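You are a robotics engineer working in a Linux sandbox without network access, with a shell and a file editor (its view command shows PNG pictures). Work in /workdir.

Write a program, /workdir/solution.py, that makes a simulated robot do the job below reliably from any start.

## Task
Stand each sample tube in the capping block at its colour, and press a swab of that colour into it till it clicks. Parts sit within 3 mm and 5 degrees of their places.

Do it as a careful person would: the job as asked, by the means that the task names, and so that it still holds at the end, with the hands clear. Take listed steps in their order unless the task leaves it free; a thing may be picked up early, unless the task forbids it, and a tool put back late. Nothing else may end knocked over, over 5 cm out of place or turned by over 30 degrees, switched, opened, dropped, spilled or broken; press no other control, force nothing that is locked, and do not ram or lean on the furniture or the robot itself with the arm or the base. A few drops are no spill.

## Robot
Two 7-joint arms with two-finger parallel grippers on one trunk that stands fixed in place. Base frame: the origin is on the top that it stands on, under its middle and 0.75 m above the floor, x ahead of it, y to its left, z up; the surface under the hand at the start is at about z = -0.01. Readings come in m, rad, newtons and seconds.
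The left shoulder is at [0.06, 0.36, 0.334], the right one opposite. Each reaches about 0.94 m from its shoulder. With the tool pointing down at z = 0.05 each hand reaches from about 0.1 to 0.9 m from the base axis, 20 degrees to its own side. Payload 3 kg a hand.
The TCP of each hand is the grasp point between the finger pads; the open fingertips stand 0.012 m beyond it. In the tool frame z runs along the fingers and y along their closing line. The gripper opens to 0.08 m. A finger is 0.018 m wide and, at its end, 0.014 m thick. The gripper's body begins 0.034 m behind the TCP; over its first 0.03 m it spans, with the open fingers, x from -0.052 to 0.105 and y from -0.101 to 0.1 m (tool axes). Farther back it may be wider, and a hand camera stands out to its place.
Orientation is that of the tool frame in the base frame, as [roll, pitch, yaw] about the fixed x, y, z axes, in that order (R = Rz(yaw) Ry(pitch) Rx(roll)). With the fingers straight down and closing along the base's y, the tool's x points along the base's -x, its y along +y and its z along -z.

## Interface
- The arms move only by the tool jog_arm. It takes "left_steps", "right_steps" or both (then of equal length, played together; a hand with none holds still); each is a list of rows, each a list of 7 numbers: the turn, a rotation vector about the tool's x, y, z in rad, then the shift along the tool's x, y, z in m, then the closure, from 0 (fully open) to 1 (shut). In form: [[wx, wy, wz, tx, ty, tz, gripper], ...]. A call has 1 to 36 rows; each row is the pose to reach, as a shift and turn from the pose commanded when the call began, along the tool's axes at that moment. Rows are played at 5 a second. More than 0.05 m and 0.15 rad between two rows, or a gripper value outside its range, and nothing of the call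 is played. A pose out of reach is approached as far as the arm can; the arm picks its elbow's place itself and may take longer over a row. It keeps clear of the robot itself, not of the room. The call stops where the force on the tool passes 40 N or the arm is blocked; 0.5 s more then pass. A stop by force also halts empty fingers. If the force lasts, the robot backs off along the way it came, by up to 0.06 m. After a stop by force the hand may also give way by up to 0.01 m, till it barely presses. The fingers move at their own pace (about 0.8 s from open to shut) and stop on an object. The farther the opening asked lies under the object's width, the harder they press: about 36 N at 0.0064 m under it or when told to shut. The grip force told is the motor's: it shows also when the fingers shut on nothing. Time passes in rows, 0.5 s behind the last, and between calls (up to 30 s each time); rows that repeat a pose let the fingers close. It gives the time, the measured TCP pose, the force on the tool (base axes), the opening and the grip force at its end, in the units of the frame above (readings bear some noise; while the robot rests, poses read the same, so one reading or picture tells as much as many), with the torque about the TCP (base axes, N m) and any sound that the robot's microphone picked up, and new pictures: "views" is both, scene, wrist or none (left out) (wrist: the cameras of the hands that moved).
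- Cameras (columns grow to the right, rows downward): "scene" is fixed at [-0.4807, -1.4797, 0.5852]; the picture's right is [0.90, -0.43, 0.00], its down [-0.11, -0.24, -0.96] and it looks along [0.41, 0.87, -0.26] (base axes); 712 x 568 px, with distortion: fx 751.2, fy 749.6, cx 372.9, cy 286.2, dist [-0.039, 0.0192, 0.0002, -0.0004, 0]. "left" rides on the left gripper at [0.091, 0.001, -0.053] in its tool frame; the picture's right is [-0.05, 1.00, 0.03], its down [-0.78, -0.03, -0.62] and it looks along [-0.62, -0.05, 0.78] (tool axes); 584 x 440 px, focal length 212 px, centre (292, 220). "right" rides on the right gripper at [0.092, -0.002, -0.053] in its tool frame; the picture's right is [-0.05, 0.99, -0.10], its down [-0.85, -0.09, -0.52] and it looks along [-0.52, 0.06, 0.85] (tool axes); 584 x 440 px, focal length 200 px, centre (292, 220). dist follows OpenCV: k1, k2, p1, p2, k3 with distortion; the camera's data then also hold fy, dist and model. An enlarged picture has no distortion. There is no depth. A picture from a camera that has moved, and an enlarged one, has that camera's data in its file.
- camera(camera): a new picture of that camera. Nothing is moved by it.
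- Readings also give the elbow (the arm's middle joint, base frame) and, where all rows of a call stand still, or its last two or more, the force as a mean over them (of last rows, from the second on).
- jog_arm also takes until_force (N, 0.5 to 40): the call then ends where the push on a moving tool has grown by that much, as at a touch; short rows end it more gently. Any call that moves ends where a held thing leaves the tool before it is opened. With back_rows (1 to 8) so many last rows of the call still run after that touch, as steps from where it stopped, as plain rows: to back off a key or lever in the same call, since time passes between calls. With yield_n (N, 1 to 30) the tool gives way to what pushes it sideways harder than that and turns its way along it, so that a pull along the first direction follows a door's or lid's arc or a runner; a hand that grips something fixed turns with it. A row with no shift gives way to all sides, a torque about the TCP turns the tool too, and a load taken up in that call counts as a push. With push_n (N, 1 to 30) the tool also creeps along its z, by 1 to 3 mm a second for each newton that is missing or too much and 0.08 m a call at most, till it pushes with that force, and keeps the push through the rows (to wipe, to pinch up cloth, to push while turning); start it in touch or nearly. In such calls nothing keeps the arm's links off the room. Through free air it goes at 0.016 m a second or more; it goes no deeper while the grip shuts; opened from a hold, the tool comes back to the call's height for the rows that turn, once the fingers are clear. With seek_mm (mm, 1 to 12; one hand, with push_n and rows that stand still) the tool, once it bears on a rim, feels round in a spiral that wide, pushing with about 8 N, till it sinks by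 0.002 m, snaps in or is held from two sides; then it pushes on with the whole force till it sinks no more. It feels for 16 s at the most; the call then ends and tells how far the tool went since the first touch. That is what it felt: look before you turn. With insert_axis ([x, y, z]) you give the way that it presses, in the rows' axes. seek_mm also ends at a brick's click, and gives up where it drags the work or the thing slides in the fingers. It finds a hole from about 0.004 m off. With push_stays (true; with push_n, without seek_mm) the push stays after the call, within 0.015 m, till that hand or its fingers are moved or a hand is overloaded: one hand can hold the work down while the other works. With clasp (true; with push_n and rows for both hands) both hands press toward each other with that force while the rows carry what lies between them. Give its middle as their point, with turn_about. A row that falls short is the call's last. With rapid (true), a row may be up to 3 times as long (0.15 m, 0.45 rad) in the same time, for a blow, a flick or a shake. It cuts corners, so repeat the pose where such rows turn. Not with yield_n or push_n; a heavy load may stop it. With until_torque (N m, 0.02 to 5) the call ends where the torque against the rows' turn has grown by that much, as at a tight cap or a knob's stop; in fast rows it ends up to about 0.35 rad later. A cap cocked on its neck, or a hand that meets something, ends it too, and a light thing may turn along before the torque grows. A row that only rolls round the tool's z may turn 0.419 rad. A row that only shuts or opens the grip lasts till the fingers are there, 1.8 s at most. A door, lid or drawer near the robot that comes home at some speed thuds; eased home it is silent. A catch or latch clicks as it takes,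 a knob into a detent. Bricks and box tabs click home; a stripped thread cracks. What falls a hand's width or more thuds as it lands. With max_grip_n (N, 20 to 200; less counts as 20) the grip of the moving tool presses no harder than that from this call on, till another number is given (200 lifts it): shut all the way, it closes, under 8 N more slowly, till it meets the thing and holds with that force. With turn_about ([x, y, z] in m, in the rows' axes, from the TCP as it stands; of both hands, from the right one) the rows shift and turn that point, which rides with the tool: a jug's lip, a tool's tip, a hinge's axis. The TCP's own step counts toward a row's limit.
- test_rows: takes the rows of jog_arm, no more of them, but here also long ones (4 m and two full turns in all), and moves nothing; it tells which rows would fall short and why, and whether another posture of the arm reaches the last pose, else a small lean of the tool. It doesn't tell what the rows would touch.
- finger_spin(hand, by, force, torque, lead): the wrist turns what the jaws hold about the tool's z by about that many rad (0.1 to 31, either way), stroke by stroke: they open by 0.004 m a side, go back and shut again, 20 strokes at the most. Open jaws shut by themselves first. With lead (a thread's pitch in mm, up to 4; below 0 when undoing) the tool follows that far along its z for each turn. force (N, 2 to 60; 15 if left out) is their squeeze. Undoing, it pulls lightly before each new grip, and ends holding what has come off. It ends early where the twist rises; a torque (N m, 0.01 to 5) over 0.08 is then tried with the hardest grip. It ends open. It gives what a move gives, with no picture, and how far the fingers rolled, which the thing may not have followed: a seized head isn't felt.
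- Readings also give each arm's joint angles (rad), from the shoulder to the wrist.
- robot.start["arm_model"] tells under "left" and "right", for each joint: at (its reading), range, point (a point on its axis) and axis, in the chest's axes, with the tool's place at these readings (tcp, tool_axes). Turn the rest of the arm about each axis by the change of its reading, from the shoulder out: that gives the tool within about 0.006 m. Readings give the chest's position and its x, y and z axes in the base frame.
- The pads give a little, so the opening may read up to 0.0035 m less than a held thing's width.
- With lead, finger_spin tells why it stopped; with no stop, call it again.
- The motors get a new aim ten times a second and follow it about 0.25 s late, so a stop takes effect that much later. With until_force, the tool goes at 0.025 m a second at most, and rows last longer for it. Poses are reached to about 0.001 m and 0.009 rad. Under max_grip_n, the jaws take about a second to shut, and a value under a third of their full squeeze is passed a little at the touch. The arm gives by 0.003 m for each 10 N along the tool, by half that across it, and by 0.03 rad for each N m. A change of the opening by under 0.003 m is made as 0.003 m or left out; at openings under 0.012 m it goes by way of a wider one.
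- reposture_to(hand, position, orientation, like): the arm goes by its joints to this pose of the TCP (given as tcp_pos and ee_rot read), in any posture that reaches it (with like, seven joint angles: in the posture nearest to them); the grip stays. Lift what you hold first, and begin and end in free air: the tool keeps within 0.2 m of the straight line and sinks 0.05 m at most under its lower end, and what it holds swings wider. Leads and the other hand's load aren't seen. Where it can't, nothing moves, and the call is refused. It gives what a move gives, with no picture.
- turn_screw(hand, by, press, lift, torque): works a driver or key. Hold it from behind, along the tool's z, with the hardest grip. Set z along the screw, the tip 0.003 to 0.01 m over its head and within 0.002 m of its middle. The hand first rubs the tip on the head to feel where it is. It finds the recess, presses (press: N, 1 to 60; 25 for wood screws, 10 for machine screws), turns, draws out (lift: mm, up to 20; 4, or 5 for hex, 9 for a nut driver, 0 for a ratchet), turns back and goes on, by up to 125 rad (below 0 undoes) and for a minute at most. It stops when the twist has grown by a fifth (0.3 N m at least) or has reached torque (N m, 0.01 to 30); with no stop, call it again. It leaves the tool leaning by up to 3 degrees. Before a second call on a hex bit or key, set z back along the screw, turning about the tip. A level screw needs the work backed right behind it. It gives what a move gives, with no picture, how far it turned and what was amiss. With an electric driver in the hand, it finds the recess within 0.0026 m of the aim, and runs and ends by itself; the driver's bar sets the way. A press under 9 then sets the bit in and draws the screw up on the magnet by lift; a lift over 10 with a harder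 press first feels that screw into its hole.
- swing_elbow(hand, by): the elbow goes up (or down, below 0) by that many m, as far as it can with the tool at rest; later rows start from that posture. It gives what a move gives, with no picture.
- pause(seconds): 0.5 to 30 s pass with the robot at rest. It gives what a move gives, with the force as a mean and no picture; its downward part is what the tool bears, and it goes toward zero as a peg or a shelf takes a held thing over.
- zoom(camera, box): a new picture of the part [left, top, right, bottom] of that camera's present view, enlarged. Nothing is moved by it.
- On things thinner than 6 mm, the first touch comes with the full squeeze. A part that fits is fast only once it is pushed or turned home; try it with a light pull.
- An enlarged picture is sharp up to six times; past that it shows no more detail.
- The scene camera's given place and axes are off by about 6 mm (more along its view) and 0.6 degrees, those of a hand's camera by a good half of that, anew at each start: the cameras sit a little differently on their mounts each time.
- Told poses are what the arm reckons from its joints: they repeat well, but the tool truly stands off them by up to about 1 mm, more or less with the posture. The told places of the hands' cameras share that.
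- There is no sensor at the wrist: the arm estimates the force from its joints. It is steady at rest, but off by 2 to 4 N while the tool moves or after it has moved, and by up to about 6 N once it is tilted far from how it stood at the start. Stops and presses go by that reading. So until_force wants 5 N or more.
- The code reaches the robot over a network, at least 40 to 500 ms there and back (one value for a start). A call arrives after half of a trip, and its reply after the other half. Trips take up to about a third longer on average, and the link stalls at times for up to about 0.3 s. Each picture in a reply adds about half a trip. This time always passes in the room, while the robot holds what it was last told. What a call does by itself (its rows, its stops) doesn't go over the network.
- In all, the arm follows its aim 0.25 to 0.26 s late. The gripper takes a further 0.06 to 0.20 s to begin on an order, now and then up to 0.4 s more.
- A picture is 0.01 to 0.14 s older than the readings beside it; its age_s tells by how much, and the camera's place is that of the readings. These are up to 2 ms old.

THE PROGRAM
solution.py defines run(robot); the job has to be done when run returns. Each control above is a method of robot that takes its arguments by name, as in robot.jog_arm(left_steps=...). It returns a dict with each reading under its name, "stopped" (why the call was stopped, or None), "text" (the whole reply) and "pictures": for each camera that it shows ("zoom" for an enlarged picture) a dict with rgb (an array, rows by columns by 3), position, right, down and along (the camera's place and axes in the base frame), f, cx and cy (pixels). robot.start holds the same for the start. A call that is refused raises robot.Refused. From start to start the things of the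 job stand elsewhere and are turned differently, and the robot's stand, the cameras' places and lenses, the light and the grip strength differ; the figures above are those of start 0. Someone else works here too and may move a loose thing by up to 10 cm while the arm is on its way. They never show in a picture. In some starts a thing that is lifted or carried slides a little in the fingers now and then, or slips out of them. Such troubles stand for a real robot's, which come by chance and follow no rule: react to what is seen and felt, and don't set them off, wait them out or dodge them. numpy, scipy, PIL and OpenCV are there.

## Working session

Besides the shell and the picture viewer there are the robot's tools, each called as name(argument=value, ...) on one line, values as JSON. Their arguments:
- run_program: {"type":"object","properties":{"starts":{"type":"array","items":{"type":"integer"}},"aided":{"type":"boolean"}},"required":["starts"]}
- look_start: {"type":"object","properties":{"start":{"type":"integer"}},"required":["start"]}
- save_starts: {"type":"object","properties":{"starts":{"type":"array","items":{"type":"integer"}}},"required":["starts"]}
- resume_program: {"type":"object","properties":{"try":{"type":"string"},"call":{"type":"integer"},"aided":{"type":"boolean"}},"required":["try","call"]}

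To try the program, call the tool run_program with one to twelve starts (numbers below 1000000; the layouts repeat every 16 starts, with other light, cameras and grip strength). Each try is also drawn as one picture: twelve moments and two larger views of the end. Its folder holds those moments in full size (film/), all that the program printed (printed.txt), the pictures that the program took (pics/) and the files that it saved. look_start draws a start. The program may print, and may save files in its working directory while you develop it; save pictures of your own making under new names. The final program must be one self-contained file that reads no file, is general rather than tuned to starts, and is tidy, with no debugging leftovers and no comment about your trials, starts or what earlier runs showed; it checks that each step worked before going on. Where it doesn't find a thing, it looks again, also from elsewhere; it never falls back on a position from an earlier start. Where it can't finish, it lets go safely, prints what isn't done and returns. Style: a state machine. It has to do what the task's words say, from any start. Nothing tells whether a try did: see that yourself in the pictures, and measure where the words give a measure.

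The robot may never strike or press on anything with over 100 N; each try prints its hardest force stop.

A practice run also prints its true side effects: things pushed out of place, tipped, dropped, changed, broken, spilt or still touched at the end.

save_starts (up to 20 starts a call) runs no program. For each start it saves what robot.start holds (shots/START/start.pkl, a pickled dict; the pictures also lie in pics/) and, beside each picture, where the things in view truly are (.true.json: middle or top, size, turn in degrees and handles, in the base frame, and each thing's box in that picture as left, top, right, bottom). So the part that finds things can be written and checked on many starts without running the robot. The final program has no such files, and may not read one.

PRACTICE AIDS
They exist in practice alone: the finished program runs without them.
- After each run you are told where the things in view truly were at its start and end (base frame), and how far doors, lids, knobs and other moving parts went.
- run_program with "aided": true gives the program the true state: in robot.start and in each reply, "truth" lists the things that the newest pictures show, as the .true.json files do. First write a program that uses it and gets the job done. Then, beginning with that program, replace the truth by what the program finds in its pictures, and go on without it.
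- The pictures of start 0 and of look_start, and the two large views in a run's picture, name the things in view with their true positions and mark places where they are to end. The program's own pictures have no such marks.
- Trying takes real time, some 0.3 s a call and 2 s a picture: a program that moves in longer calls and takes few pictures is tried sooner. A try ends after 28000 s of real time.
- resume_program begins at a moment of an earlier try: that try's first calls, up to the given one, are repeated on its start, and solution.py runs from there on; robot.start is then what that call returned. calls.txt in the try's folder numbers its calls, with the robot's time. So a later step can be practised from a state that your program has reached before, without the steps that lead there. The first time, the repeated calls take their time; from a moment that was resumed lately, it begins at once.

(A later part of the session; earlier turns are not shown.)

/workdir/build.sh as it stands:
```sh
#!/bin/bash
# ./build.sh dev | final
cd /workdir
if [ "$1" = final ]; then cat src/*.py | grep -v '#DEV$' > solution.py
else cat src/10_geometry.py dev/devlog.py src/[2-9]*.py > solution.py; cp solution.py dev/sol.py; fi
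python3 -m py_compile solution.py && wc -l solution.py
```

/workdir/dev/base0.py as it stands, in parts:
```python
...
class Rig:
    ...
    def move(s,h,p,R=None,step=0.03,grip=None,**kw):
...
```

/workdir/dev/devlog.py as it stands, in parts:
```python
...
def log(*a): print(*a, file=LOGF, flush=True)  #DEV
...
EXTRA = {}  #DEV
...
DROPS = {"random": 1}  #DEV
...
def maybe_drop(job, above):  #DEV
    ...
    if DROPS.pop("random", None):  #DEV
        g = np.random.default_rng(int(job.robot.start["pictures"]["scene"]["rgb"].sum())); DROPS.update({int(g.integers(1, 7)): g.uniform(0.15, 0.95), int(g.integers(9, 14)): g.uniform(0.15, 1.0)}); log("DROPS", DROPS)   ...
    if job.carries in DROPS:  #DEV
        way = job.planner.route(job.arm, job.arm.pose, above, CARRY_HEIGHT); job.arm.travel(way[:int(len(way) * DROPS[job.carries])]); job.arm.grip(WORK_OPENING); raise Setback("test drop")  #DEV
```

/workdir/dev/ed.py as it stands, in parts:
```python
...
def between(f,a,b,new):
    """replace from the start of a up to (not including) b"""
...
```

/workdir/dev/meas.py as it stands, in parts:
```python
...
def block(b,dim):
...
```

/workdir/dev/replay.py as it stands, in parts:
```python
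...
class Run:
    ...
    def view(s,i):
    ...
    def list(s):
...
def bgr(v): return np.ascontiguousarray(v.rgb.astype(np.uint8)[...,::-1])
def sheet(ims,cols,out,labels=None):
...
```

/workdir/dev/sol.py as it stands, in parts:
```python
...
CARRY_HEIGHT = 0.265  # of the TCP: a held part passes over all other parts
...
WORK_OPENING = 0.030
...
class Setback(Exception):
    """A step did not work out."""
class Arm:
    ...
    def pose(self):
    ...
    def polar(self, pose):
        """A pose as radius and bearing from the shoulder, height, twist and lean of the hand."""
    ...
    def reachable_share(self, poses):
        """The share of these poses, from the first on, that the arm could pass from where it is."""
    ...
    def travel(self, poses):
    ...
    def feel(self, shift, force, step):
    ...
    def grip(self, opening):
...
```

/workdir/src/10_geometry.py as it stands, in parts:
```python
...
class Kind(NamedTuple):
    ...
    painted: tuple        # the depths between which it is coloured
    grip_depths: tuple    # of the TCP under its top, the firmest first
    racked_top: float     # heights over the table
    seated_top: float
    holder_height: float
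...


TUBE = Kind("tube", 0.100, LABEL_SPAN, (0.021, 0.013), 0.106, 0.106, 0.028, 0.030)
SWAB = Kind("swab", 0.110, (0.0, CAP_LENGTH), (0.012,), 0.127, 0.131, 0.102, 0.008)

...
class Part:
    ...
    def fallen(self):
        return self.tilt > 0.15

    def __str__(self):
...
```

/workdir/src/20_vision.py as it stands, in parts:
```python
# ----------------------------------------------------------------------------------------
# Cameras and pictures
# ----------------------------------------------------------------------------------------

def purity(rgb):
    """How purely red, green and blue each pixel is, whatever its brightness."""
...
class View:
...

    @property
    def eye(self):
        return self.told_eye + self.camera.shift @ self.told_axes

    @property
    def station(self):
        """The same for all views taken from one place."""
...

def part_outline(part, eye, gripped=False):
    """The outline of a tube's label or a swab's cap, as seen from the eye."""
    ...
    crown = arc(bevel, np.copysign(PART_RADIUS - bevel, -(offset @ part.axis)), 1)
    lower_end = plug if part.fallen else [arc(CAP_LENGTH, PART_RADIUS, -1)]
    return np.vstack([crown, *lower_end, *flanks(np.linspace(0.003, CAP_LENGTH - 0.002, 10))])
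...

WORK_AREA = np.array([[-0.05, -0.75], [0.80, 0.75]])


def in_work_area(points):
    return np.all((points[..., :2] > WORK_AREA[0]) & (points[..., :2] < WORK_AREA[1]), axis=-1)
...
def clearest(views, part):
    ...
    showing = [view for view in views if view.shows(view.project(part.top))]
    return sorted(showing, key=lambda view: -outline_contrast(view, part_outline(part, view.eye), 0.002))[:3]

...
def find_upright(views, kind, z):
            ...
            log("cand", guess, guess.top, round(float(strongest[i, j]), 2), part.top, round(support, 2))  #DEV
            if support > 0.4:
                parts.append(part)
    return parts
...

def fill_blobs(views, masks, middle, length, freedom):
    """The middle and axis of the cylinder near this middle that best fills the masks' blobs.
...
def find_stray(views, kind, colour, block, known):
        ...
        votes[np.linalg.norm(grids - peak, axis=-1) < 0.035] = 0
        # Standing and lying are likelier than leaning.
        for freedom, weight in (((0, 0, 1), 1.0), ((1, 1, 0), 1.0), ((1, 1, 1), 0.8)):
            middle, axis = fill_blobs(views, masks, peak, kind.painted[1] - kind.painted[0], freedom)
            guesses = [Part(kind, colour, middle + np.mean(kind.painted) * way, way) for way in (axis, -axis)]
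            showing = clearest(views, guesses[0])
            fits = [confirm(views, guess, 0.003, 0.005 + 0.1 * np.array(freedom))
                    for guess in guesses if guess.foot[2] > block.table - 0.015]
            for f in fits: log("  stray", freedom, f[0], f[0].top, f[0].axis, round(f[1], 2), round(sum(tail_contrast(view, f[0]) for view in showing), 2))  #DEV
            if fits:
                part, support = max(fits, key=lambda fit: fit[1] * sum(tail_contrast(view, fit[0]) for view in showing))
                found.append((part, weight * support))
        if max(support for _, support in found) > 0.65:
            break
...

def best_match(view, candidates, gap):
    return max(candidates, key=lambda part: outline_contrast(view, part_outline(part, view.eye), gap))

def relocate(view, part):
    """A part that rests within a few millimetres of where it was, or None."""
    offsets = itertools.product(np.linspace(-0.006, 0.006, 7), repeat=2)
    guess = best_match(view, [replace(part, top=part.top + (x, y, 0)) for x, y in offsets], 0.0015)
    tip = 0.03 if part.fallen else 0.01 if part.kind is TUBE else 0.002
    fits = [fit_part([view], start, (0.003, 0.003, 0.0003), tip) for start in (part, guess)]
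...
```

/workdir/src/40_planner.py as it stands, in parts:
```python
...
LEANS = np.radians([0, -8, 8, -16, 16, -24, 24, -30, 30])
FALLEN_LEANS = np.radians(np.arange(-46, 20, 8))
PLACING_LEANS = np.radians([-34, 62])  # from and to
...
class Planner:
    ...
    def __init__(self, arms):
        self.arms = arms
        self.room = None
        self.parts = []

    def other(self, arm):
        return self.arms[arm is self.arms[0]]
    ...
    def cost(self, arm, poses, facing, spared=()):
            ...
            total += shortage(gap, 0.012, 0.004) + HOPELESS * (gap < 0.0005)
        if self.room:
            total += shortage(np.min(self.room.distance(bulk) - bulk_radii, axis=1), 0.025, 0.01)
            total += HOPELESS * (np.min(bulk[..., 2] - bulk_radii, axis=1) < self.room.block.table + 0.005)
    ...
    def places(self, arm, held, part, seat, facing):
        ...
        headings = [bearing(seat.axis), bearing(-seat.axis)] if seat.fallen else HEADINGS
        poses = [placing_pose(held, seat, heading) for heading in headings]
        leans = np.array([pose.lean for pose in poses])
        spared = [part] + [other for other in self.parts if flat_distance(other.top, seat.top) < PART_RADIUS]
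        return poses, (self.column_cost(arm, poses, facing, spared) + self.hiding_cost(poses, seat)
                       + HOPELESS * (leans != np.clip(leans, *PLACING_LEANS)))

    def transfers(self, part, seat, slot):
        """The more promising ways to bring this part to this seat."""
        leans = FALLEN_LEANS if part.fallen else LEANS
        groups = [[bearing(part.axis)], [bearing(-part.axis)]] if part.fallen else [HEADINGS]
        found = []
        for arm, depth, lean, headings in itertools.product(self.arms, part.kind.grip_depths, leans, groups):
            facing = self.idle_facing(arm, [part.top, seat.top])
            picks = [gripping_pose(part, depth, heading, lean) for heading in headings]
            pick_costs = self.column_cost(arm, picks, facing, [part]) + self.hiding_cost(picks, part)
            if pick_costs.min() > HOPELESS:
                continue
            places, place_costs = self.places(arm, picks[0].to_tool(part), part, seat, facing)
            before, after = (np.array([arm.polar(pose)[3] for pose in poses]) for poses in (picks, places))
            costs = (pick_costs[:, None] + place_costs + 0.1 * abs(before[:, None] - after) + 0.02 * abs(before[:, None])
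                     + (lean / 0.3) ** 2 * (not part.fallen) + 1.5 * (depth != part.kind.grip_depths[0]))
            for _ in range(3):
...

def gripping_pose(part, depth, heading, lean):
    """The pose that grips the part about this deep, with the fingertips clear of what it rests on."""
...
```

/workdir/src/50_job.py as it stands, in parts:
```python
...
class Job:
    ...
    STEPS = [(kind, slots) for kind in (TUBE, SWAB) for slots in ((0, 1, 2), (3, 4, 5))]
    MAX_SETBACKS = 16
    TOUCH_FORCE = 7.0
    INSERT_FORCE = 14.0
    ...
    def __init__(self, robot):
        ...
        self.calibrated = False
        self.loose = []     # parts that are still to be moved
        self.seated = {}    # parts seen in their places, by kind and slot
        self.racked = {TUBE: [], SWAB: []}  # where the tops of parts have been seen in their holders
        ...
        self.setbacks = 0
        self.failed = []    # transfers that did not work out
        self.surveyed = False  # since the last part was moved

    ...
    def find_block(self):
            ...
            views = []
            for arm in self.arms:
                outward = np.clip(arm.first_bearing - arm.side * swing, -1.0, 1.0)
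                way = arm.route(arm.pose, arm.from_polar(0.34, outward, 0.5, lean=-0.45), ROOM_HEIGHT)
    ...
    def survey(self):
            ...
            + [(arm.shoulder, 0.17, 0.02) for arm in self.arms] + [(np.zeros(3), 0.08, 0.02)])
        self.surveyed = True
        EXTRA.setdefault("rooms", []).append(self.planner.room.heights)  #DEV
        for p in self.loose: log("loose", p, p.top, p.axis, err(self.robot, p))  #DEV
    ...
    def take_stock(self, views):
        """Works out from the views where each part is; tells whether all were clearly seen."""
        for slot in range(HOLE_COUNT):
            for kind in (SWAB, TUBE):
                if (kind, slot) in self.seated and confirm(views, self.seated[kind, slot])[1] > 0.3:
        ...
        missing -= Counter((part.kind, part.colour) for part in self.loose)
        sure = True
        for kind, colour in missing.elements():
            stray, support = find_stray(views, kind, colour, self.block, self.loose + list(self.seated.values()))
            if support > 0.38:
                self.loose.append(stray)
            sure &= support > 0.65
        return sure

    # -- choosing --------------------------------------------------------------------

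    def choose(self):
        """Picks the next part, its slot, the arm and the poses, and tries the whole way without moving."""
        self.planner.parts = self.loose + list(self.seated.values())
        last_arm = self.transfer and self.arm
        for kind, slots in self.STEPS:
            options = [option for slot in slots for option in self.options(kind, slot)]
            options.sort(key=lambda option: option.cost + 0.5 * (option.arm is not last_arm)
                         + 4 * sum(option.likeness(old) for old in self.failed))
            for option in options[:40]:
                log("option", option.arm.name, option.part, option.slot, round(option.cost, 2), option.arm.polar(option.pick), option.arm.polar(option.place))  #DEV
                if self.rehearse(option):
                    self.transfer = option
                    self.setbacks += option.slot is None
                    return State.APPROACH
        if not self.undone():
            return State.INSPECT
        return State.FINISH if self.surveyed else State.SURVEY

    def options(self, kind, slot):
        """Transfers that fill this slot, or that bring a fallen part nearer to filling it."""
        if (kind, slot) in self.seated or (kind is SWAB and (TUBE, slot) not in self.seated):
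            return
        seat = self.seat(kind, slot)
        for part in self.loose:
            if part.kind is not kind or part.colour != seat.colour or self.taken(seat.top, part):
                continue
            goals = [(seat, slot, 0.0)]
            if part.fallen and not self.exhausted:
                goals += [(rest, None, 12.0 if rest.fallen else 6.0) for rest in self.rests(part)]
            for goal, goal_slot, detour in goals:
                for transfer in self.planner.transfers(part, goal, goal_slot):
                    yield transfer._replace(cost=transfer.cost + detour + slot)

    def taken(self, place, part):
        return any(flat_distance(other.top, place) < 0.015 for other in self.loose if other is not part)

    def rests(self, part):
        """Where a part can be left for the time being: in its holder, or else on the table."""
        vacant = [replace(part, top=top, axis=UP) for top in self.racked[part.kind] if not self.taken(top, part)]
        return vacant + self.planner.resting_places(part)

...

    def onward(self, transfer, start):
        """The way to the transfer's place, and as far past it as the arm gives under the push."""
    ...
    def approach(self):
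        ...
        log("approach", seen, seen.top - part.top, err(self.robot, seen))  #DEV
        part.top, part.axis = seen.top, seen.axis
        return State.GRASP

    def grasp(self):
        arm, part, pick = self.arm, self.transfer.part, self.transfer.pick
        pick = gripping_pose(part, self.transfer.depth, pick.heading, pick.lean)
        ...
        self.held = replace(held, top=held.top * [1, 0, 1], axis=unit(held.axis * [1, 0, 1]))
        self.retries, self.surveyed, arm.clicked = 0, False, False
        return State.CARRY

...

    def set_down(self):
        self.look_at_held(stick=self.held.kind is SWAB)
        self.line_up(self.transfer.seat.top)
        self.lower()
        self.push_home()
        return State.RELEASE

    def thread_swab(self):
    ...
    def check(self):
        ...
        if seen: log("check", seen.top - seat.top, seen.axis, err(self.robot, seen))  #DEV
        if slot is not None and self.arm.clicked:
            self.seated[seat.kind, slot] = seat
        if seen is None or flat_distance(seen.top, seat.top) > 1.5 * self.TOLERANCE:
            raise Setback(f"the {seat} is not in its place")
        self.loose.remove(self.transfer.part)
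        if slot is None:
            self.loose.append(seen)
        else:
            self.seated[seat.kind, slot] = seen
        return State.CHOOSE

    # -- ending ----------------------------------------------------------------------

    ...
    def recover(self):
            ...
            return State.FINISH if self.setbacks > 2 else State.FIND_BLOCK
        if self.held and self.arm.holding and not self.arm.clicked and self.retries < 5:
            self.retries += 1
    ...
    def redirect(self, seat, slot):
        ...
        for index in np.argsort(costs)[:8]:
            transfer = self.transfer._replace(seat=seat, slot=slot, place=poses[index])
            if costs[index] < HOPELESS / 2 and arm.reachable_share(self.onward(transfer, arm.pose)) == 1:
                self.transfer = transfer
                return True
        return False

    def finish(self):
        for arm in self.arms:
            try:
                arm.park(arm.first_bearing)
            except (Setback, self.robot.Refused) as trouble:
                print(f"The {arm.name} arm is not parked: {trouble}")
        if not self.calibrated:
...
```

```bash
cd /workdir && OMP_NUM_THREADS=1 python3 dev/t_stray.py 017_start12:160 -v | cut -c1-150; cat > dev/ep.py <<'E'
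"""ep.py RUN N0 [COUNT] [COLS]: the pictures after that call"""
import sys; sys.path.insert(0,'/workdir/dev')
from replay import *
r=Run(sys.argv[1]); n0=int(sys.argv[2]); c=int(sys.argv[3]) if len(sys.argv)>3 else 24
ids=[i for i,e in enumerate(r.pics) if e['n']>n0][:c]
sheet([bgr(r.view(i)) for i in ids],int(sys.argv[4]) if len(sys.argv)>4 else 6,'r',[f"{i} #{r.pics[i]['n']}" for i in ids])
E
python3 dev/ep.py 017_start12 160 24
```

```text
017_start12 #160 st4 False n=12 17s blue tube [0.345 0.324 0.094] ERR [-2.2 -1.3 -0.8] tilt 17.1/10
  peak [0.35   0.345  0.0346] 2.07
  stray (0, 0, 1) blue tube [0.3488 0.3413 0.0887] [-0.0049 -0.0033  1.    ] 0.24 1.87
  stray (0, 0, 1) blue tube [0.3492 0.3416 0.0174] [ 0.0058  0.0034 -1.    ] 0.26 0.31
  stray (1, 1, 0) blue tube [0.3296 0.3402 0.0417] [-0.9993 -0.0378 -0.001 ] 0.08 0.09
  stray (1, 1, 0) blue tube [0.3998 0.3473 0.0419] [ 0.9931  0.117  -0.0001] 0.1 0.13
  stray (1, 1, 1) blue tube [0.3438 0.3373 0.0966] [-0.0537 -0.0761  0.9957] 0.42 2.23
  stray (1, 1, 1) blue tube [0.3462 0.3433 0.0256] [-0.0812  0.133  -0.9878] 0.74 0.83
  peak [0.345  0.34   0.0696] 1.52
  stray (0, 0, 1) blue tube [0.3492 0.3416 0.0174] [ 0.0059  0.0033 -1.    ] 0.25 0.31
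  stray (0, 0, 1) blue tube [0.3491 0.3417 0.0891] [-0.0014 -0.0005  1.    ] 0.23 1.92
  stray (1, 1, 0) blue tube [0.3344 0.2852 0.0667] [-0.2675 -0.9635  0.0013] 0.17 0.42
  stray (1, 1, 0) blue tube [0.3527 0.3538 0.0669] [ 0.2554  0.9668 -0.0004] 0.18 0.91
  stray (1, 1, 1) blue tube [0.3473 0.345  0.0258] [ 0.0259  0.2925 -0.9559] 0.48 1.58
  stray (1, 1, 1) blue tube [0.3455 0.3241 0.094 ] [-0.0264 -0.2933  0.9556] 0.48 3.06
  peak [0.355  0.37   0.0066] 1.1
  stray (0, 0, 1) blue tube [ 0.3601  0.3394 -0.0241] [-0.0009  0.0016 -1.    ] 0.18 1.51
  stray (1, 1, 0) blue tube [ 0.3847  0.3273 -0.0067] [ 0.8749 -0.4844  0.0001] 0.06 1.74
  stray (1, 1, 0) blue tube [ 0.3216  0.3601 -0.0066] [-0.8887  0.4584 -0.    ] 0.07 0.85
  stray (1, 1, 1) blue tube [ 0.3578  0.3799 -0.0255] [ 0.1501  0.5275 -0.8362] 0.2 1.94
  peak [ 0.365   0.335  -0.0004] 0.97
  stray (0, 0, 1) blue tube [0.3515 0.3413 0.009 ] [-0.0058 -0.002  -1.    ] 0.25 0.8
  stray (0, 0, 1) blue tube [0.3519 0.3415 0.0803] [0.0055 0.0019 1.    ] 0.25 2.4
  stray (1, 1, 0) blue tube [0.3953 0.3162 0.031 ] [ 0.8513 -0.5247 -0.0008] 0.21 0.79
  stray (1, 1, 0) blue tube [0.3336 0.3508 0.0324] [-0.9113  0.4118 -0.0007] 0.14 0.1
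  stray (1, 1, 1) blue tube [ 0.3564  0.3726 -0.0098] [ 0.1544  0.5329 -0.832 ] 0.24 1.78
017_start12 #160 st10 False n=12 27s blue tube [0.346 0.344 0.028] ERR [ 0.9 -3.5 30.5] tilt 170.5/10
  peak [0.35   0.34   0.0416] 4.81
  stray (0, 0, 1) blue tube [0.348  0.3399 0.0206] [-0.0069 -0.0024 -1.    ] 0.45 1.25
  stray (0, 0, 1) blue tube [0.3482 0.3407 0.0934] [0.0065 0.0044 1.    ] 0.46 2.46
  stray (1, 1, 0) blue tube [0.3798 0.3891 0.0377] [0.5511 0.8344 0.0007] 0.24 0.29
  stray (1, 1, 0) blue tube [0.3405 0.3296 0.0376] [-0.5517 -0.834  -0.0006] 0.25 0.5
  stray (1, 1, 1) blue tube [0.3458 0.3437 0.0281] [-0.0823  0.1432 -0.9863] 0.77 1.63
  stray (1, 1, 1) blue tube [0.3516 0.3335 0.0985] [ 0.0824 -0.1432  0.9863] 0.77 0.85
  peak [0.345  0.335  0.0766] 3.54
  stray (0, 0, 1) blue tube [0.3477 0.3404 0.0223] [-0.0066 -0.0038 -1.    ] 0.46 1.31
  stray (0, 0, 1) blue tube [0.3485 0.3401 0.0919] [0.0069 0.0021 1.    ] 0.45 2.46
  stray (1, 1, 0) blue tube [0.374  0.377  0.0488] [ 0.5411  0.8409 -0.0006] 0.18 0.21
  stray (1, 1, 0) blue tube [0.3354 0.317  0.0488] [-0.5408 -0.8411  0.0008] 0.18 0.47
  stray (1, 1, 1) blue tube [0.3523 0.3328 0.0967] [ 0.0857 -0.1444  0.9858] 0.74 1.69
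  stray (1, 1, 1) blue tube [0.3465 0.3427 0.0246] [-0.0865  0.1465 -0.9854] 0.73 1.94
  peak [0.355  0.365  0.0136] 1.9
  stray (0, 0, 1) blue tube [0.3477 0.3404 0.0221] [-0.0065 -0.0044 -1.    ] 0.46 1.32
  stray (0, 0, 1) blue tube [0.3482 0.3407 0.0934] [0.0066 0.0043 1.    ] 0.46 2.47
  stray (1, 1, 0) blue tube [0.38   0.3892 0.0386] [0.5431 0.8397 0.0012] 0.23 0.4
  stray (1, 1, 0) blue tube [0.3413 0.3291 0.039 ] [-0.5421 -0.8403 -0.0009] 0.2 0.51
  stray (1, 1, 1) blue tube [ 0.3578  0.376  -0.0132] [ 0.144   0.5459 -0.8254] 0.17 2.52
  peak [0.355  0.33   0.0066] 1.33
  stray (0, 0, 1) blue tube [0.3477 0.3404 0.0222] [-0.0052 -0.0034 -1.    ] 0.44 1.35
  stray (0, 0, 1) blue tube [0.3481 0.3406 0.0935] [0.0053 0.0033 1.    ] 0.43 2.51
  stray (1, 1, 0) blue tube [0.3667 0.2907 0.0378] [ 0.3336 -0.9427  0.0001] 0.15 0.44
  stray (1, 1, 0) blue tube [0.344  0.3578 0.0383] [-0.252   0.9677 -0.0008] 0.18 2.36
  stray (1, 1, 1) blue tube [ 0.3746  0.3337 -0.014 ] [ 0.4474 -0.1272 -0.8852] 0.13 1.4
```

View /workdir/pics/r.png

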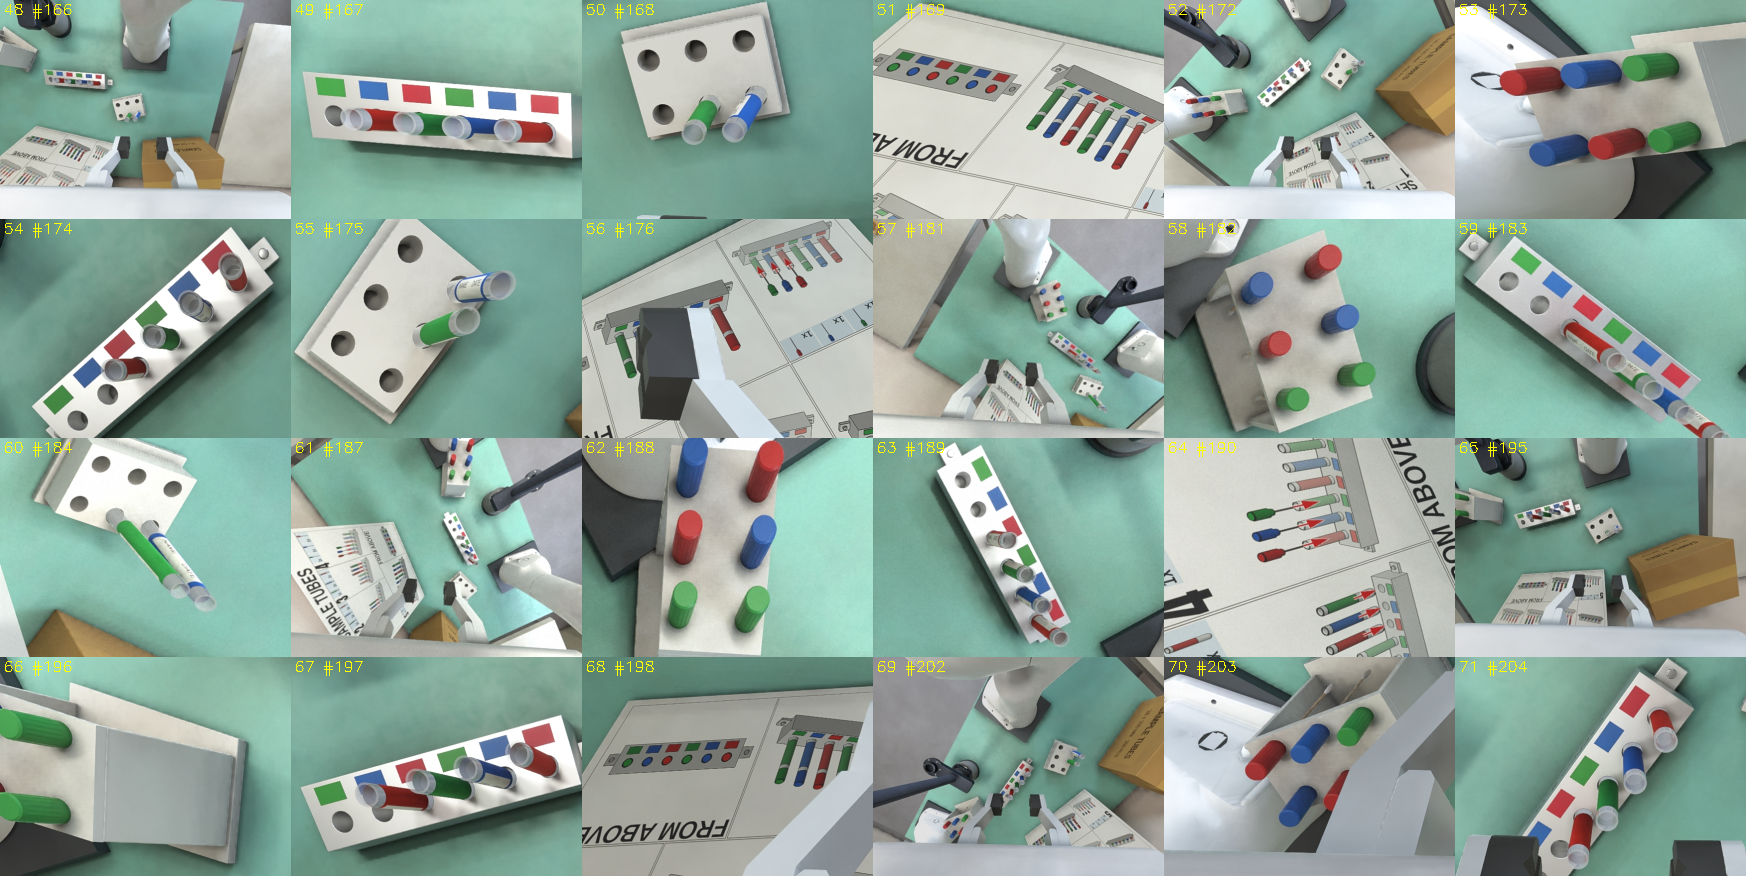

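```bash
cd /workdir && python3 dev/ep.py 017_start5 272 21 7; awk '/# 273 /,/STATE CHOOSE/' runs/017_start5/log.txt | grep -E "^cand|jog" | sed -E 's/ q \[.*//' | head -32 | cut -c1-130
```

```text
(no output)
```

View /workdir/pics/r.png

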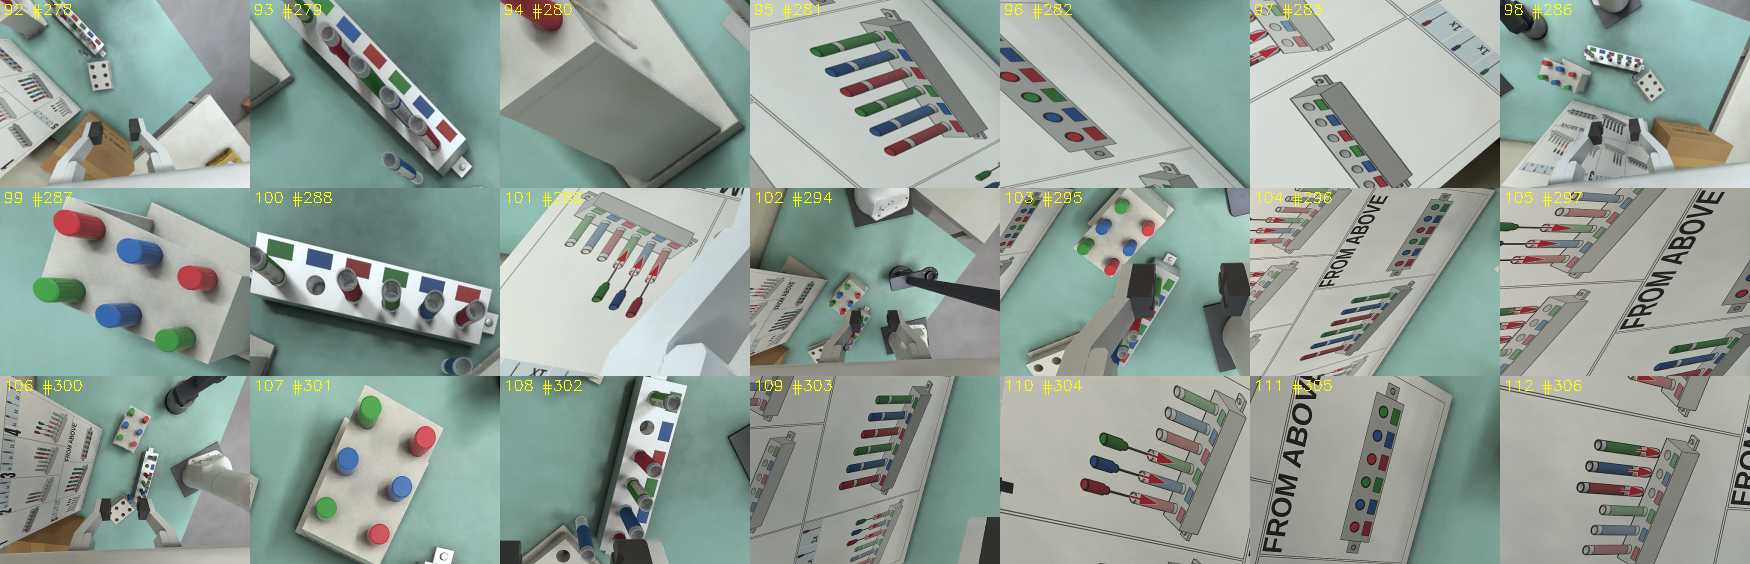

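```bash
cd /workdir && python3 - <<'E'
import sys; sys.path.insert(0,'dev'); from ed import *
# ---- geometry
sub('10_geometry.py','''        return self.tilt > 0.15
''','''        return self.tilt > 0.35

    @property
    def upright(self):
        return self.tilt < 0.05
''')
# ---- vision
between('20_vision.py','''        # Standing and lying are likelier''','''        if max(support for _, support in found)''','''        # Standing and lying are likelier than leaning.
        for freedom, weight in (((0, 0, 1), 1.0), ((1, 1, 0), 1.0), ((1, 1, 1), 0.9)):
            middle, axis = fill_blobs(views, masks, peak, kind.painted[1] - kind.painted[0], freedom)
            part = Part(kind, colour, middle + np.mean(kind.painted) * axis, axis)
            for _ in range(3):
                part, support = confirm(views, right_way_round(views, part), 0.003, (0.1, 0.1, 0.005 + 0.1 * freedom[2]))
                if support < 0.15:
                    break
            log("  stray", freedom, part, part.top, part.axis, round(support, 2))  #DEV
            if min(part.top[2], part.foot[2] + 0.015) > block.table:
                found.append((part, weight * support))
''')
sub('20_vision.py','''def fill_blobs(''','''def right_way_round(views, part):
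    """The part, or the one that has the same coloured stretch but points the other way."""
    ways = [part, replace(part, top=part.at(sum(part.kind.painted)), axis=-part.axis)]
    if abs(part.axis[2]) > 0.85:
        return max(ways, key=lambda way: way.axis[2])
    showing = clearest(views, part)
    return max(ways, key=lambda way: sum(tail_contrast(view, way) for view in showing))


def fill_blobs(''')
sub('20_vision.py','tip = 0.03 if part.fallen else 0.01 if part.kind is TUBE else 0.002','tip = 0.03 if not part.upright else 0.01 if part.kind is TUBE else 0.002')

# ---- planner
sub('40_planner.py','FALLEN_LEANS = np.radians(np.arange(-46, 20, 8))','FALLEN_LEANS = np.radians([-46, -38, -30, -15, 0, 15, 30, 45])')
sub('10_geometry.py','''    grip_depths: tuple    # of the TCP under its top, the firmest first
''','''    grip_depths: tuple    # of the TCP under its top, the firmest first
    spare_depths: tuple   # where it can also be gripped when it lies
''')
sub('10_geometry.py','(0.021, 0.013), 0.106','(0.021, 0.013), (0.05, 0.082), 0.106')
sub('10_geometry.py','(0.012,), 0.127','(0.012,), (), 0.127')
sub('40_planner.py','''        self.room = None
        self.parts = []
''','''        self.room = None
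        self.parts = []
        self.fixtures = []  # the block and the holders, as upright cylinders: (top, radius)
''')
sub('40_planner.py','''        if self.room:
            total += shortage''','''        gaps = [cylinder_distance(fingers, top, UP, 0.2, radius) - finger_radii for top, radius in self.fixtures]
        if gaps:
            total += HOPELESS * (np.min(gaps, axis=(0, 2)) < -0.003)
        if self.room:
            total += shortage''')
between('40_planner.py','''    def transfers(self''','''            places, place_costs = self.places''','''    def transfers(self, part, seat, slot):
        """The more promising ways to bring this part to this seat."""
        found = []
        for arm, (depth, lean, headings) in itertools.product(self.arms, grips(part)):
            facing = self.idle_facing(arm, [part.top, seat.top])
            picks = [gripping_pose(part, depth, heading, lean) for heading in headings]
            held = picks[0].to_tool(part)
            to_hand = cylinder_distance(HAND_SPHERES[:, :3], held.top, held.axis, part.kind.length, PART_RADIUS)
            if np.any(to_hand < HAND_SPHERES[:, 3] + 0.002):
                continue
            pick_costs = (self.column_cost(arm, picks, facing, [part]) + self.hiding_cost(picks, part)
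                          + (held.axis[1] / 0.05) ** 2 * (not part.upright))
            if pick_costs.min() > HOPELESS:
                continue
''')
sub('40_planner.py','self.places(arm, picks[0].to_tool(part), part, seat, facing)','self.places(arm, held, part, seat, facing)')
sub('40_planner.py','''def gripping_pose(''','''def grips(part):
    """Depths and leans to grip the part with, each with headings that leave it alike in the fingers."""
    depths = part.kind.grip_depths
    if part.fallen:
        return itertools.product(depths + part.kind.spare_depths, FALLEN_LEANS, [[bearing(part.axis)], [bearing(-part.axis)]])
    return itertools.product(depths, LEANS, [HEADINGS] if part.upright else bearing(part.axis) + HEADINGS[::3, None])


def gripping_pose(''')
sub('40_planner.py','''        poses = [placing_pose(held, seat, heading) for heading in headings]
        leans = np.array([pose.lean for pose in poses])
''','''        poses = [placing_pose(held, seat, heading) for heading in headings]
        leans = np.array([pose.lean for pose in poses])
        allowed = FALLEN_LEANS[[0, -1]] * 1.1 if seat.fallen else PLACING_LEANS
''')
sub('40_planner.py','np.clip(leans, *PLACING_LEANS)','np.clip(leans, *allowed)')

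# ---- job
sub('50_job.py','''    MAX_SETBACKS = 16
''','''    MAX_SETBACKS = 30
    MAX_TRIES = 4  # of one move
''')
sub('50_job.py','''        self.failed = []    # transfers that did not work out
''','''        self.tried = []     # transfers that filled no slot
''')
sub('50_job.py','''        self.surveyed = True
        EXTRA''','''        self.planner.fixtures = (
            [(at_height(top, block.table + kind.holder_height), 0.026) for kind, tops in self.racked.items() for top in tops]
            + [(place(slot), 0.016) for place in (block.hole, block.patch) for slot in np.arange(0, HOLE_COUNT - 0.9, 0.5)])
        self.surveyed = True
        EXTRA''')
between('50_job.py','''        for slot in range(HOLE_COUNT):
            for kind in (SWAB, TUBE):''','''        self.loose = []
        for kind in (TUBE, SWAB):''','')
sub('50_job.py','''        sure = True
        for kind, colour in missing.elements():
            stray, support = find_stray(views, kind, colour, self.block, self.loose + list(self.seated.values()))
            if support > 0.38:
                self.loose.append(stray)
            sure &= support > 0.65
        return sure
''','''        sure = True
        for kind, colour in missing.elements():
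            stray, support = find_stray(views, kind, colour, self.block, self.parts)
            sure &= support > CLEAR_SUPPORT
            if support > LEAST_SUPPORT:
                self.loose.append(stray)
        # A seated part may merely be hidden; it has left its place only if it turns up elsewhere.
        for key, part in list(self.seated.items()):
            if confirm(views, part)[1] < LEAST_SUPPORT / 2:
                stray, support = find_stray(views, part.kind, part.colour, self.block, self.parts)
                sure &= support > CLEAR_SUPPORT
                if support > CLEAR_SUPPORT:
                    del self.seated[key]
                    self.loose.append(stray)
        return sure
''')
sub('20_vision.py','''WORK_AREA = np.array([[-0.05, -0.75], [0.80, 0.75]])
''','''WORK_AREA = np.array([[-0.05, -0.75], [0.80, 0.75]])
LEAST_SUPPORT = 0.4  # shares of a part's outline that lie on edges in the views
CLEAR_SUPPORT = 0.65
''')
sub('20_vision.py','            if support > 0.4:\n','            if support > LEAST_SUPPORT:\n')
sub('20_vision.py','in found) > 0.65:','in found) > CLEAR_SUPPORT:')
sub('50_job.py','''    @property
    def exhausted(self):''','''    @property
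    def parts(self):
        return self.loose + list(self.seated.values())

    @property
    def exhausted(self):''')
between('50_job.py','''    def choose(self):''','''    def onward(self''','''    def choose(self):
        """Picks the next part, its slot, the arm and the poses."""
        self.planner.parts = self.parts
        if not self.undone():
            return State.INSPECT
        if self.exhausted:
            return State.FINISH
        tries = Counter((str(transfer.part), transfer.slot) for transfer in self.tried)
        for moves in self.agenda():
            transfer = self.rehearse([transfer for part, seat, slot in moves if tries[str(part), slot] < self.MAX_TRIES
                                      for transfer in self.planner.transfers(part, seat, slot)])
            if transfer:
                self.transfer = transfer
                self.tried.append(transfer)
                self.arm.clicked = False
                return State.APPROACH
        return State.FINISH if self.surveyed else State.SURVEY

    def agenda(self):
        """Lists of moves (part, seat, slot), the most urgent first.

        A fallen part goes first: to its slot if that is due, else back to its holder, else to
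        where it lies more handily. Then come the steps in their order.
        """
        steps = [[(part, self.seat(kind, slot), slot) for slot in slots for part in self.loose if self.fits(part, kind, slot)]
                 for kind, slots in self.STEPS if any((kind, slot) not in self.seated for slot in slots)]
        for part in self.loose:
            if part.fallen:
                yield [move for move in steps[0] if move[0] is part]
                yield [(part, rest, None) for rest in self.vacancies(part)]
                yield [(part, rest, None) for rest in self.planner.resting_places(part)]
        yield from steps

    def fits(self, part, kind, slot):
        due = (kind, slot) not in self.seated and (kind is TUBE or (TUBE, slot) in self.seated)
        return (due and part.kind is kind and part.colour == self.block.colours[slot]
                and not self.taken(self.block.hole(slot), part))

    def taken(self, place, part):
        """Whether another loose part stands in this place or lies over it."""
        return any(flat_distance(np.linspace(other.top, other.foot), place).min() < 2 * PART_RADIUS
                   for other in self.loose if other is not part)

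    def vacancies(self, part):
        return [replace(part, top=top, axis=UP) for top in self.racked[part.kind] if not self.taken(top, part)]

    def rehearse(self, options):
        """The best of these transfers whose whole way is in reach, or None."""
        last_arm = self.transfer and self.arm
        options.sort(key=lambda option: option.cost + (option.slot or 0) + 0.5 * (option.arm is not last_arm)
                     + 4 * sum(option.likeness(old) for old in self.tried))
        for _ in range(40):
            if not options:
                break
            option = options.pop(0)
            arm = option.arm
            log("option", option.arm.name, option.part, option.slot, round(option.cost, 2), option.arm.polar(option.pick), option.arm.polar(option.place))  #DEV
            self.planner.other(arm).park(self.planner.idle_facing(arm, [option.part.top, option.seat.top]))
            hover = option.pick.shifted((min(option.depth, 0.025) + 0.025) * UP)
            self.way = self.planner.route(arm, arm.pose, hover, 0.2)
            there = self.way + [option.pick.shifted(-0.006 * UP)] * 3
            whole = there + self.onward(option, option.pick)
            share = arm.reachable_share(whole)
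            if share == 1:
                return option
            if share < len(there) / len(whole):
                options = [other for other in options if other.likeness(option) < 0.95 or other.depth != option.depth]
        return None

''')
sub('50_job.py','''        part.top, part.axis = seen.top, seen.axis
        return State.GRASP
''','''        part.top, part.axis = seen.top, seen.axis
        if part.kind is SWAB and np.linalg.norm(part.top - self.transfer.seat.top) < 1.5 * self.TOLERANCE:
            return State.PRESS_CAP
        return State.GRASP
''')
sub('50_job.py','''        self.retries, self.surveyed, arm.clicked = 0, False, False
''','''        self.transfer = self.transfer._replace(place=placing_pose(self.held, self.transfer.seat, self.transfer.place.heading))
        self.retries, self.surveyed, arm.clicked = 0, False, False
''')
sub('50_job.py','''    def set_down(self):
        self.look_at_held''','''    def set_down(self):
        """Leaves the part in its holder, or lays it on the table."""
        if self.transfer.seat.fallen:
            self.arm.feel(-(self.rise - 0.01) * UP, self.TOUCH_FORCE, 0.005)
            self.arm.feel(-0.012 * UP, self.TOUCH_FORCE, 0.0015)
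            return State.RELEASE
        self.look_at_held''')
between('50_job.py','''        if slot is not None and self.arm.clicked:''','''        if seen is None or flat_distance''','')
sub('50_job.py','''            self.seated[seat.kind, slot] = seen
        return State.CHOOSE
''','''            self.seated[seat.kind, slot] = seen
            self.tried.pop()
        return State.CHOOSE
''')
between('50_job.py','''        if self.held and self.arm.holding and not self.arm.clicked''','''        for arm in self.arms:
            arm.let_go''','''        transfer = self.transfer
        if transfer and transfer.slot is not None and self.arm.clicked:
            self.seated.setdefault((transfer.seat.kind, transfer.slot), transfer.seat)
        elif self.held and self.arm.holding and self.retries < 5:
            self.retries += 1
            goals = [(rest, None) for rest in self.vacancies(transfer.part) + self.planner.resting_places(transfer.part)]
            if self.retries < 3 and not self.exhausted:
                goals.insert(0, (transfer.seat, transfer.slot))
            if any(self.redirect(*goal) for goal in goals):
                return State.CARRY
        self.held = None
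''')
sub('50_job.py','''        self.loose.remove(self.transfer.part)
        if slot is None:
            self.loose.append(seen)
        else:
            self.seated[seat.kind, slot] = seen
            self.tried.pop()
        return State.CHOOSE
''','''        self.loose.remove(self.transfer.part)
        if slot is None:
            self.loose.append(seen)
            return State.SURVEY if self.retries else State.CHOOSE
        self.seated[seat.kind, slot] = seen
        self.tried.pop()
        return State.CHOOSE
''')
sub('dev/devlog.py','''DROPS.update({int(g.integers(1, 7)): g.uniform(0.15, 0.95), int(g.integers(9, 14)): g.uniform(0.15, 1.0)})''','''DROPS.update({k: (g.uniform(0.02, 0.2) if g.random() < 0.5 else g.uniform(0.2, 1.0)) for k in (0, 2, 4, 6, 8, 10)})''')
between('dev/devlog.py','    if job.carries in DROPS:',None,'''    if len(job.seated) in DROPS:  #DEV
        way = job.planner.route(job.arm, job.arm.pose, above, CARRY_HEIGHT); job.arm.travel(way[:int(len(way) * DROPS.pop(len(job.seated)))]); job.arm.grip(WORK_OPENING); raise Setback("test drop")  #DEV
''')
E
./build.sh dev; time OMP_NUM_THREADS=1 python3 dev/t_stray.py 017 | cut -c1-200
```

```text
1879 solution.py
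017_start0 #167 st4 True n=12 12s blue tube [ 0.321 -0.337  0.118] ERR [-0.5  0.  -0.2] tilt 0.9/0multiprocessing.pool.RemoteTraceback: 
"""
Traceback (most recent call last):
  File "/workdir/dev/t_stray.py", line 19, in one
    t=time.process_time(); ok=j.take_stock([v for v in close if v.station in stations[:ns]])
                              ~~~~~~~~~~~~^^^^^^^^^^^^^^^^^^^^^^^^^^^^^^^^^^^^^^^^^^^^^^^^^^
  File "/workdir/dev/sol.py", line 1528, in take_stock
    stray, support = find_stray(views, kind, colour, self.block, self.parts)
                     ~~~~~~~~~~^^^^^^^^^^^^^^^^^^^^^^^^^^^^^^^^^^^^^^^^^^^^^
  File "/workdir/dev/sol.py", line 714, in find_stray
    part, support = confirm(views, right_way_round(views, part), 0.003, (0.1, 0.1, 0.005 + 0.1 * freedom[2]))
                    ~~~~~~~^^^^^^^^^^^^^^^^^^^^^^^^^^^^^^^^^^^^^^^^^^^^^^^^^^^^^^^^^^^^^^^^^^^^^^^^^^^^^^^^^^
  File "/workdir/dev/sol.py", line 592, in confirm
    part, _ = fit_part(showing, guess, (0.003, 0.003, height), tip)
              ~~~~~~~~^^^^^^^^^^^^^^^^^^^^^^^^^^^^^^^^^^^^^^^^^^^^^
  File "/workdir/dev/sol.py", line 466, in fit_part
    change, shares = fit_outline(views, lambda change, view: part_outline(nudged(change), view.eye),
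                     ~~~~~~~~~~~^^^^^^^^^^^^^^^^^^^^^^^^^^^^^^^^^^^^^^^^^^^^^^^^^^^^^^^^^^^^^^^^^^^^
  File "/workdir/dev/sol.py", line 452, in fit_outline
    change = least_squares(misfit, change, x_scale=spread, args=(traced,), max_nfev=12).x
             ~~~~~~~~~~~~~^^^^^^^^^^^^^^^^^^^^^^^^^^^^^^^^^^^^^^^^^^^^^^^^^^^^^^^^^^^^^
  File "/workdir/dev/sol.py", line 443, in misfit
    scaled = np.concatenate([gaps(change, view, edges) / width for view, edges, width in traced])
                             ~~~~^^^^^^^^^^^^^^^^^^^^^
  File "/workdir/dev/sol.py", line 440, in gaps
    return np.sum((view.project(outline_of(change, view)[:, :3]) - pixels) * normals, axis=1)[found]
                   ~~~~~~~~~~~~~~~~~~~~~~~~~~~~~~~~~~~~~~~~~~~~~~^~~~~~~~
ValueError: operands could not be broadcast together with shapes (54,2) (50,2) 
"""

The above exception was the direct cause of the following exception:

Traceback (most recent call last):
  File "/workdir/dev/t_stray.py", line 32, in <module>
    for o in p.imap(one,jobs): print(o)
             ~~~~~~^^^^^^^^^^
ValueError: operands could not be broadcast together with shapes (54,2) (50,2) 

real	0m55.616s
user	1m43.812s
sys	0m2.977s
```

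```bash
cd /workdir && python3 - <<'E'
import sys; sys.path.insert(0,'dev'); from ed import *
sub('20_vision.py','def part_outline(part, eye, gripped=False):','def part_outline(part, eye, fallen=False, gripped=False):')
sub('20_vision.py','lower_end = plug if part.fallen else','lower_end = plug if fallen else')
sub('20_vision.py','part_outline(nudged(change), view.eye),','part_outline(nudged(change), view.eye, part.fallen),')
sub('20_vision.py','-outline_contrast(view, part_outline(part, view.eye), 0.002))[:3]','-part_contrast(view, part, 0.002))[:3]')
between('20_vision.py','def best_match(','def relocate(','')
sub('20_vision.py','''    guess = best_match(view, [replace(part, top=part.top + (x, y, 0)) for x, y in offsets], 0.0015)
''','''    guess = max((replace(part, top=part.top + (x, y, 0)) for x, y in offsets),
                key=lambda shifted: part_contrast(view, shifted, 0.0015))
''')
sub('20_vision.py','''

# ----------------------------------------------------------------------------------------
# Finding things
''','''

def part_contrast(view, part, gap):
    return outline_contrast(view, part_outline(part, view.eye, part.fallen), gap)


# ----------------------------------------------------------------------------------------
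# Finding things
''')
E
./build.sh dev; time OMP_NUM_THREADS=1 python3 dev/t_stray.py 017 2>&1 | cut -c1-200 | tail -30
```

```text
1880 solution.py
017_start0 #167 st4 True n=12 12s blue tube [ 0.321 -0.337  0.118] ERR [-0.5  0.  -0.2] tilt 0.9/0
017_start0 #315 st4 True n=12 13s green swab [ 0.266  0.033 -0.001] ERR [ 1.2  0.3 -0.1] tilt 89.5/90
017_start0 #315 st10 True n=12 20s green swab [ 0.267  0.033 -0.   ] ERR [ 1.1 -0.1 -0.2] tilt 89.1/90
017_start0 #471 st4 True n=12 14s green swab [ 0.266  0.033 -0.001] ERR [ 1.2  0.2 -0.1] tilt 89.6/90
017_start12 #160 st4 True n=12 10s 
017_start12 #160 st10 True n=12 17s 
017_start12 #370 st4 False n=11 6s 
017_start12 #370 st11 True n=12 11s 
017_start12 #469 st4 True n=12 14s blue swab [ 0.223 -0.17  -0.001] ERR [-0.   0.  -0.6] tilt 90.1/90
017_start2 #102 st4 True n=12 14s red tube [0.27  0.166 0.037] ERR [-0.6  0.5  2.2] tilt 89.7/90
017_start2 #102 st10 True n=12 19s red tube [0.27  0.166 0.037] ERR [-0.7  0.7  1.1] tilt 89.5/90
017_start2 #314 st4 False n=10 39s green tube [0.217 0.331 0.003] ERR [-0.9 -0.2  2.8] tilt 89.1/90; red tube [0.27  0.165 0.037] ERR [-1.   1.1  2.1] tilt 89.6/90
017_start2 #314 st10 True n=12 27s green tube [0.217 0.331 0.002] ERR [-1.  -0.1  2.4] tilt 89.1/90; red tube [0.27  0.165 0.036] ERR [-1.2  1.2  0.9] tilt 89.4/90
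017_start3 #132 st4 True n=12 6s 
017_start3 #273 st4 True n=12 7s 
017_start3 #419 st4 True n=12 12s green swab [0.285 0.392 0.006] ERR [ 0.6  1.2 -2.2] tilt 90.2/90
017_start5 #118 st4 True n=12 16s blue tube [0.609 0.373 0.005] ERR [-0.8  0.3  1.9] tilt 115.7/116
017_start5 #272 st4 False n=11 17s 
017_start5 #272 st11 True n=12 11s blue tube [0.407 0.258 0.097] ERR [-0.3  0.1  2.3] tilt 0.0/0
017_start7 #176 st4 True n=12 8s 
017_start7 #292 st4 True n=12 13s red swab [ 0.16  -0.205  0.005] ERR [ 0.4  0.2 -0.3] tilt 89.1/91
017_start7 #412 st4 True n=12 14s red swab [ 0.161 -0.205  0.004] ERR [ 0.4  0.1 -0.2] tilt 89.7/91
real	2m58.366s
user	5m24.750s
sys	0m5.261s
```

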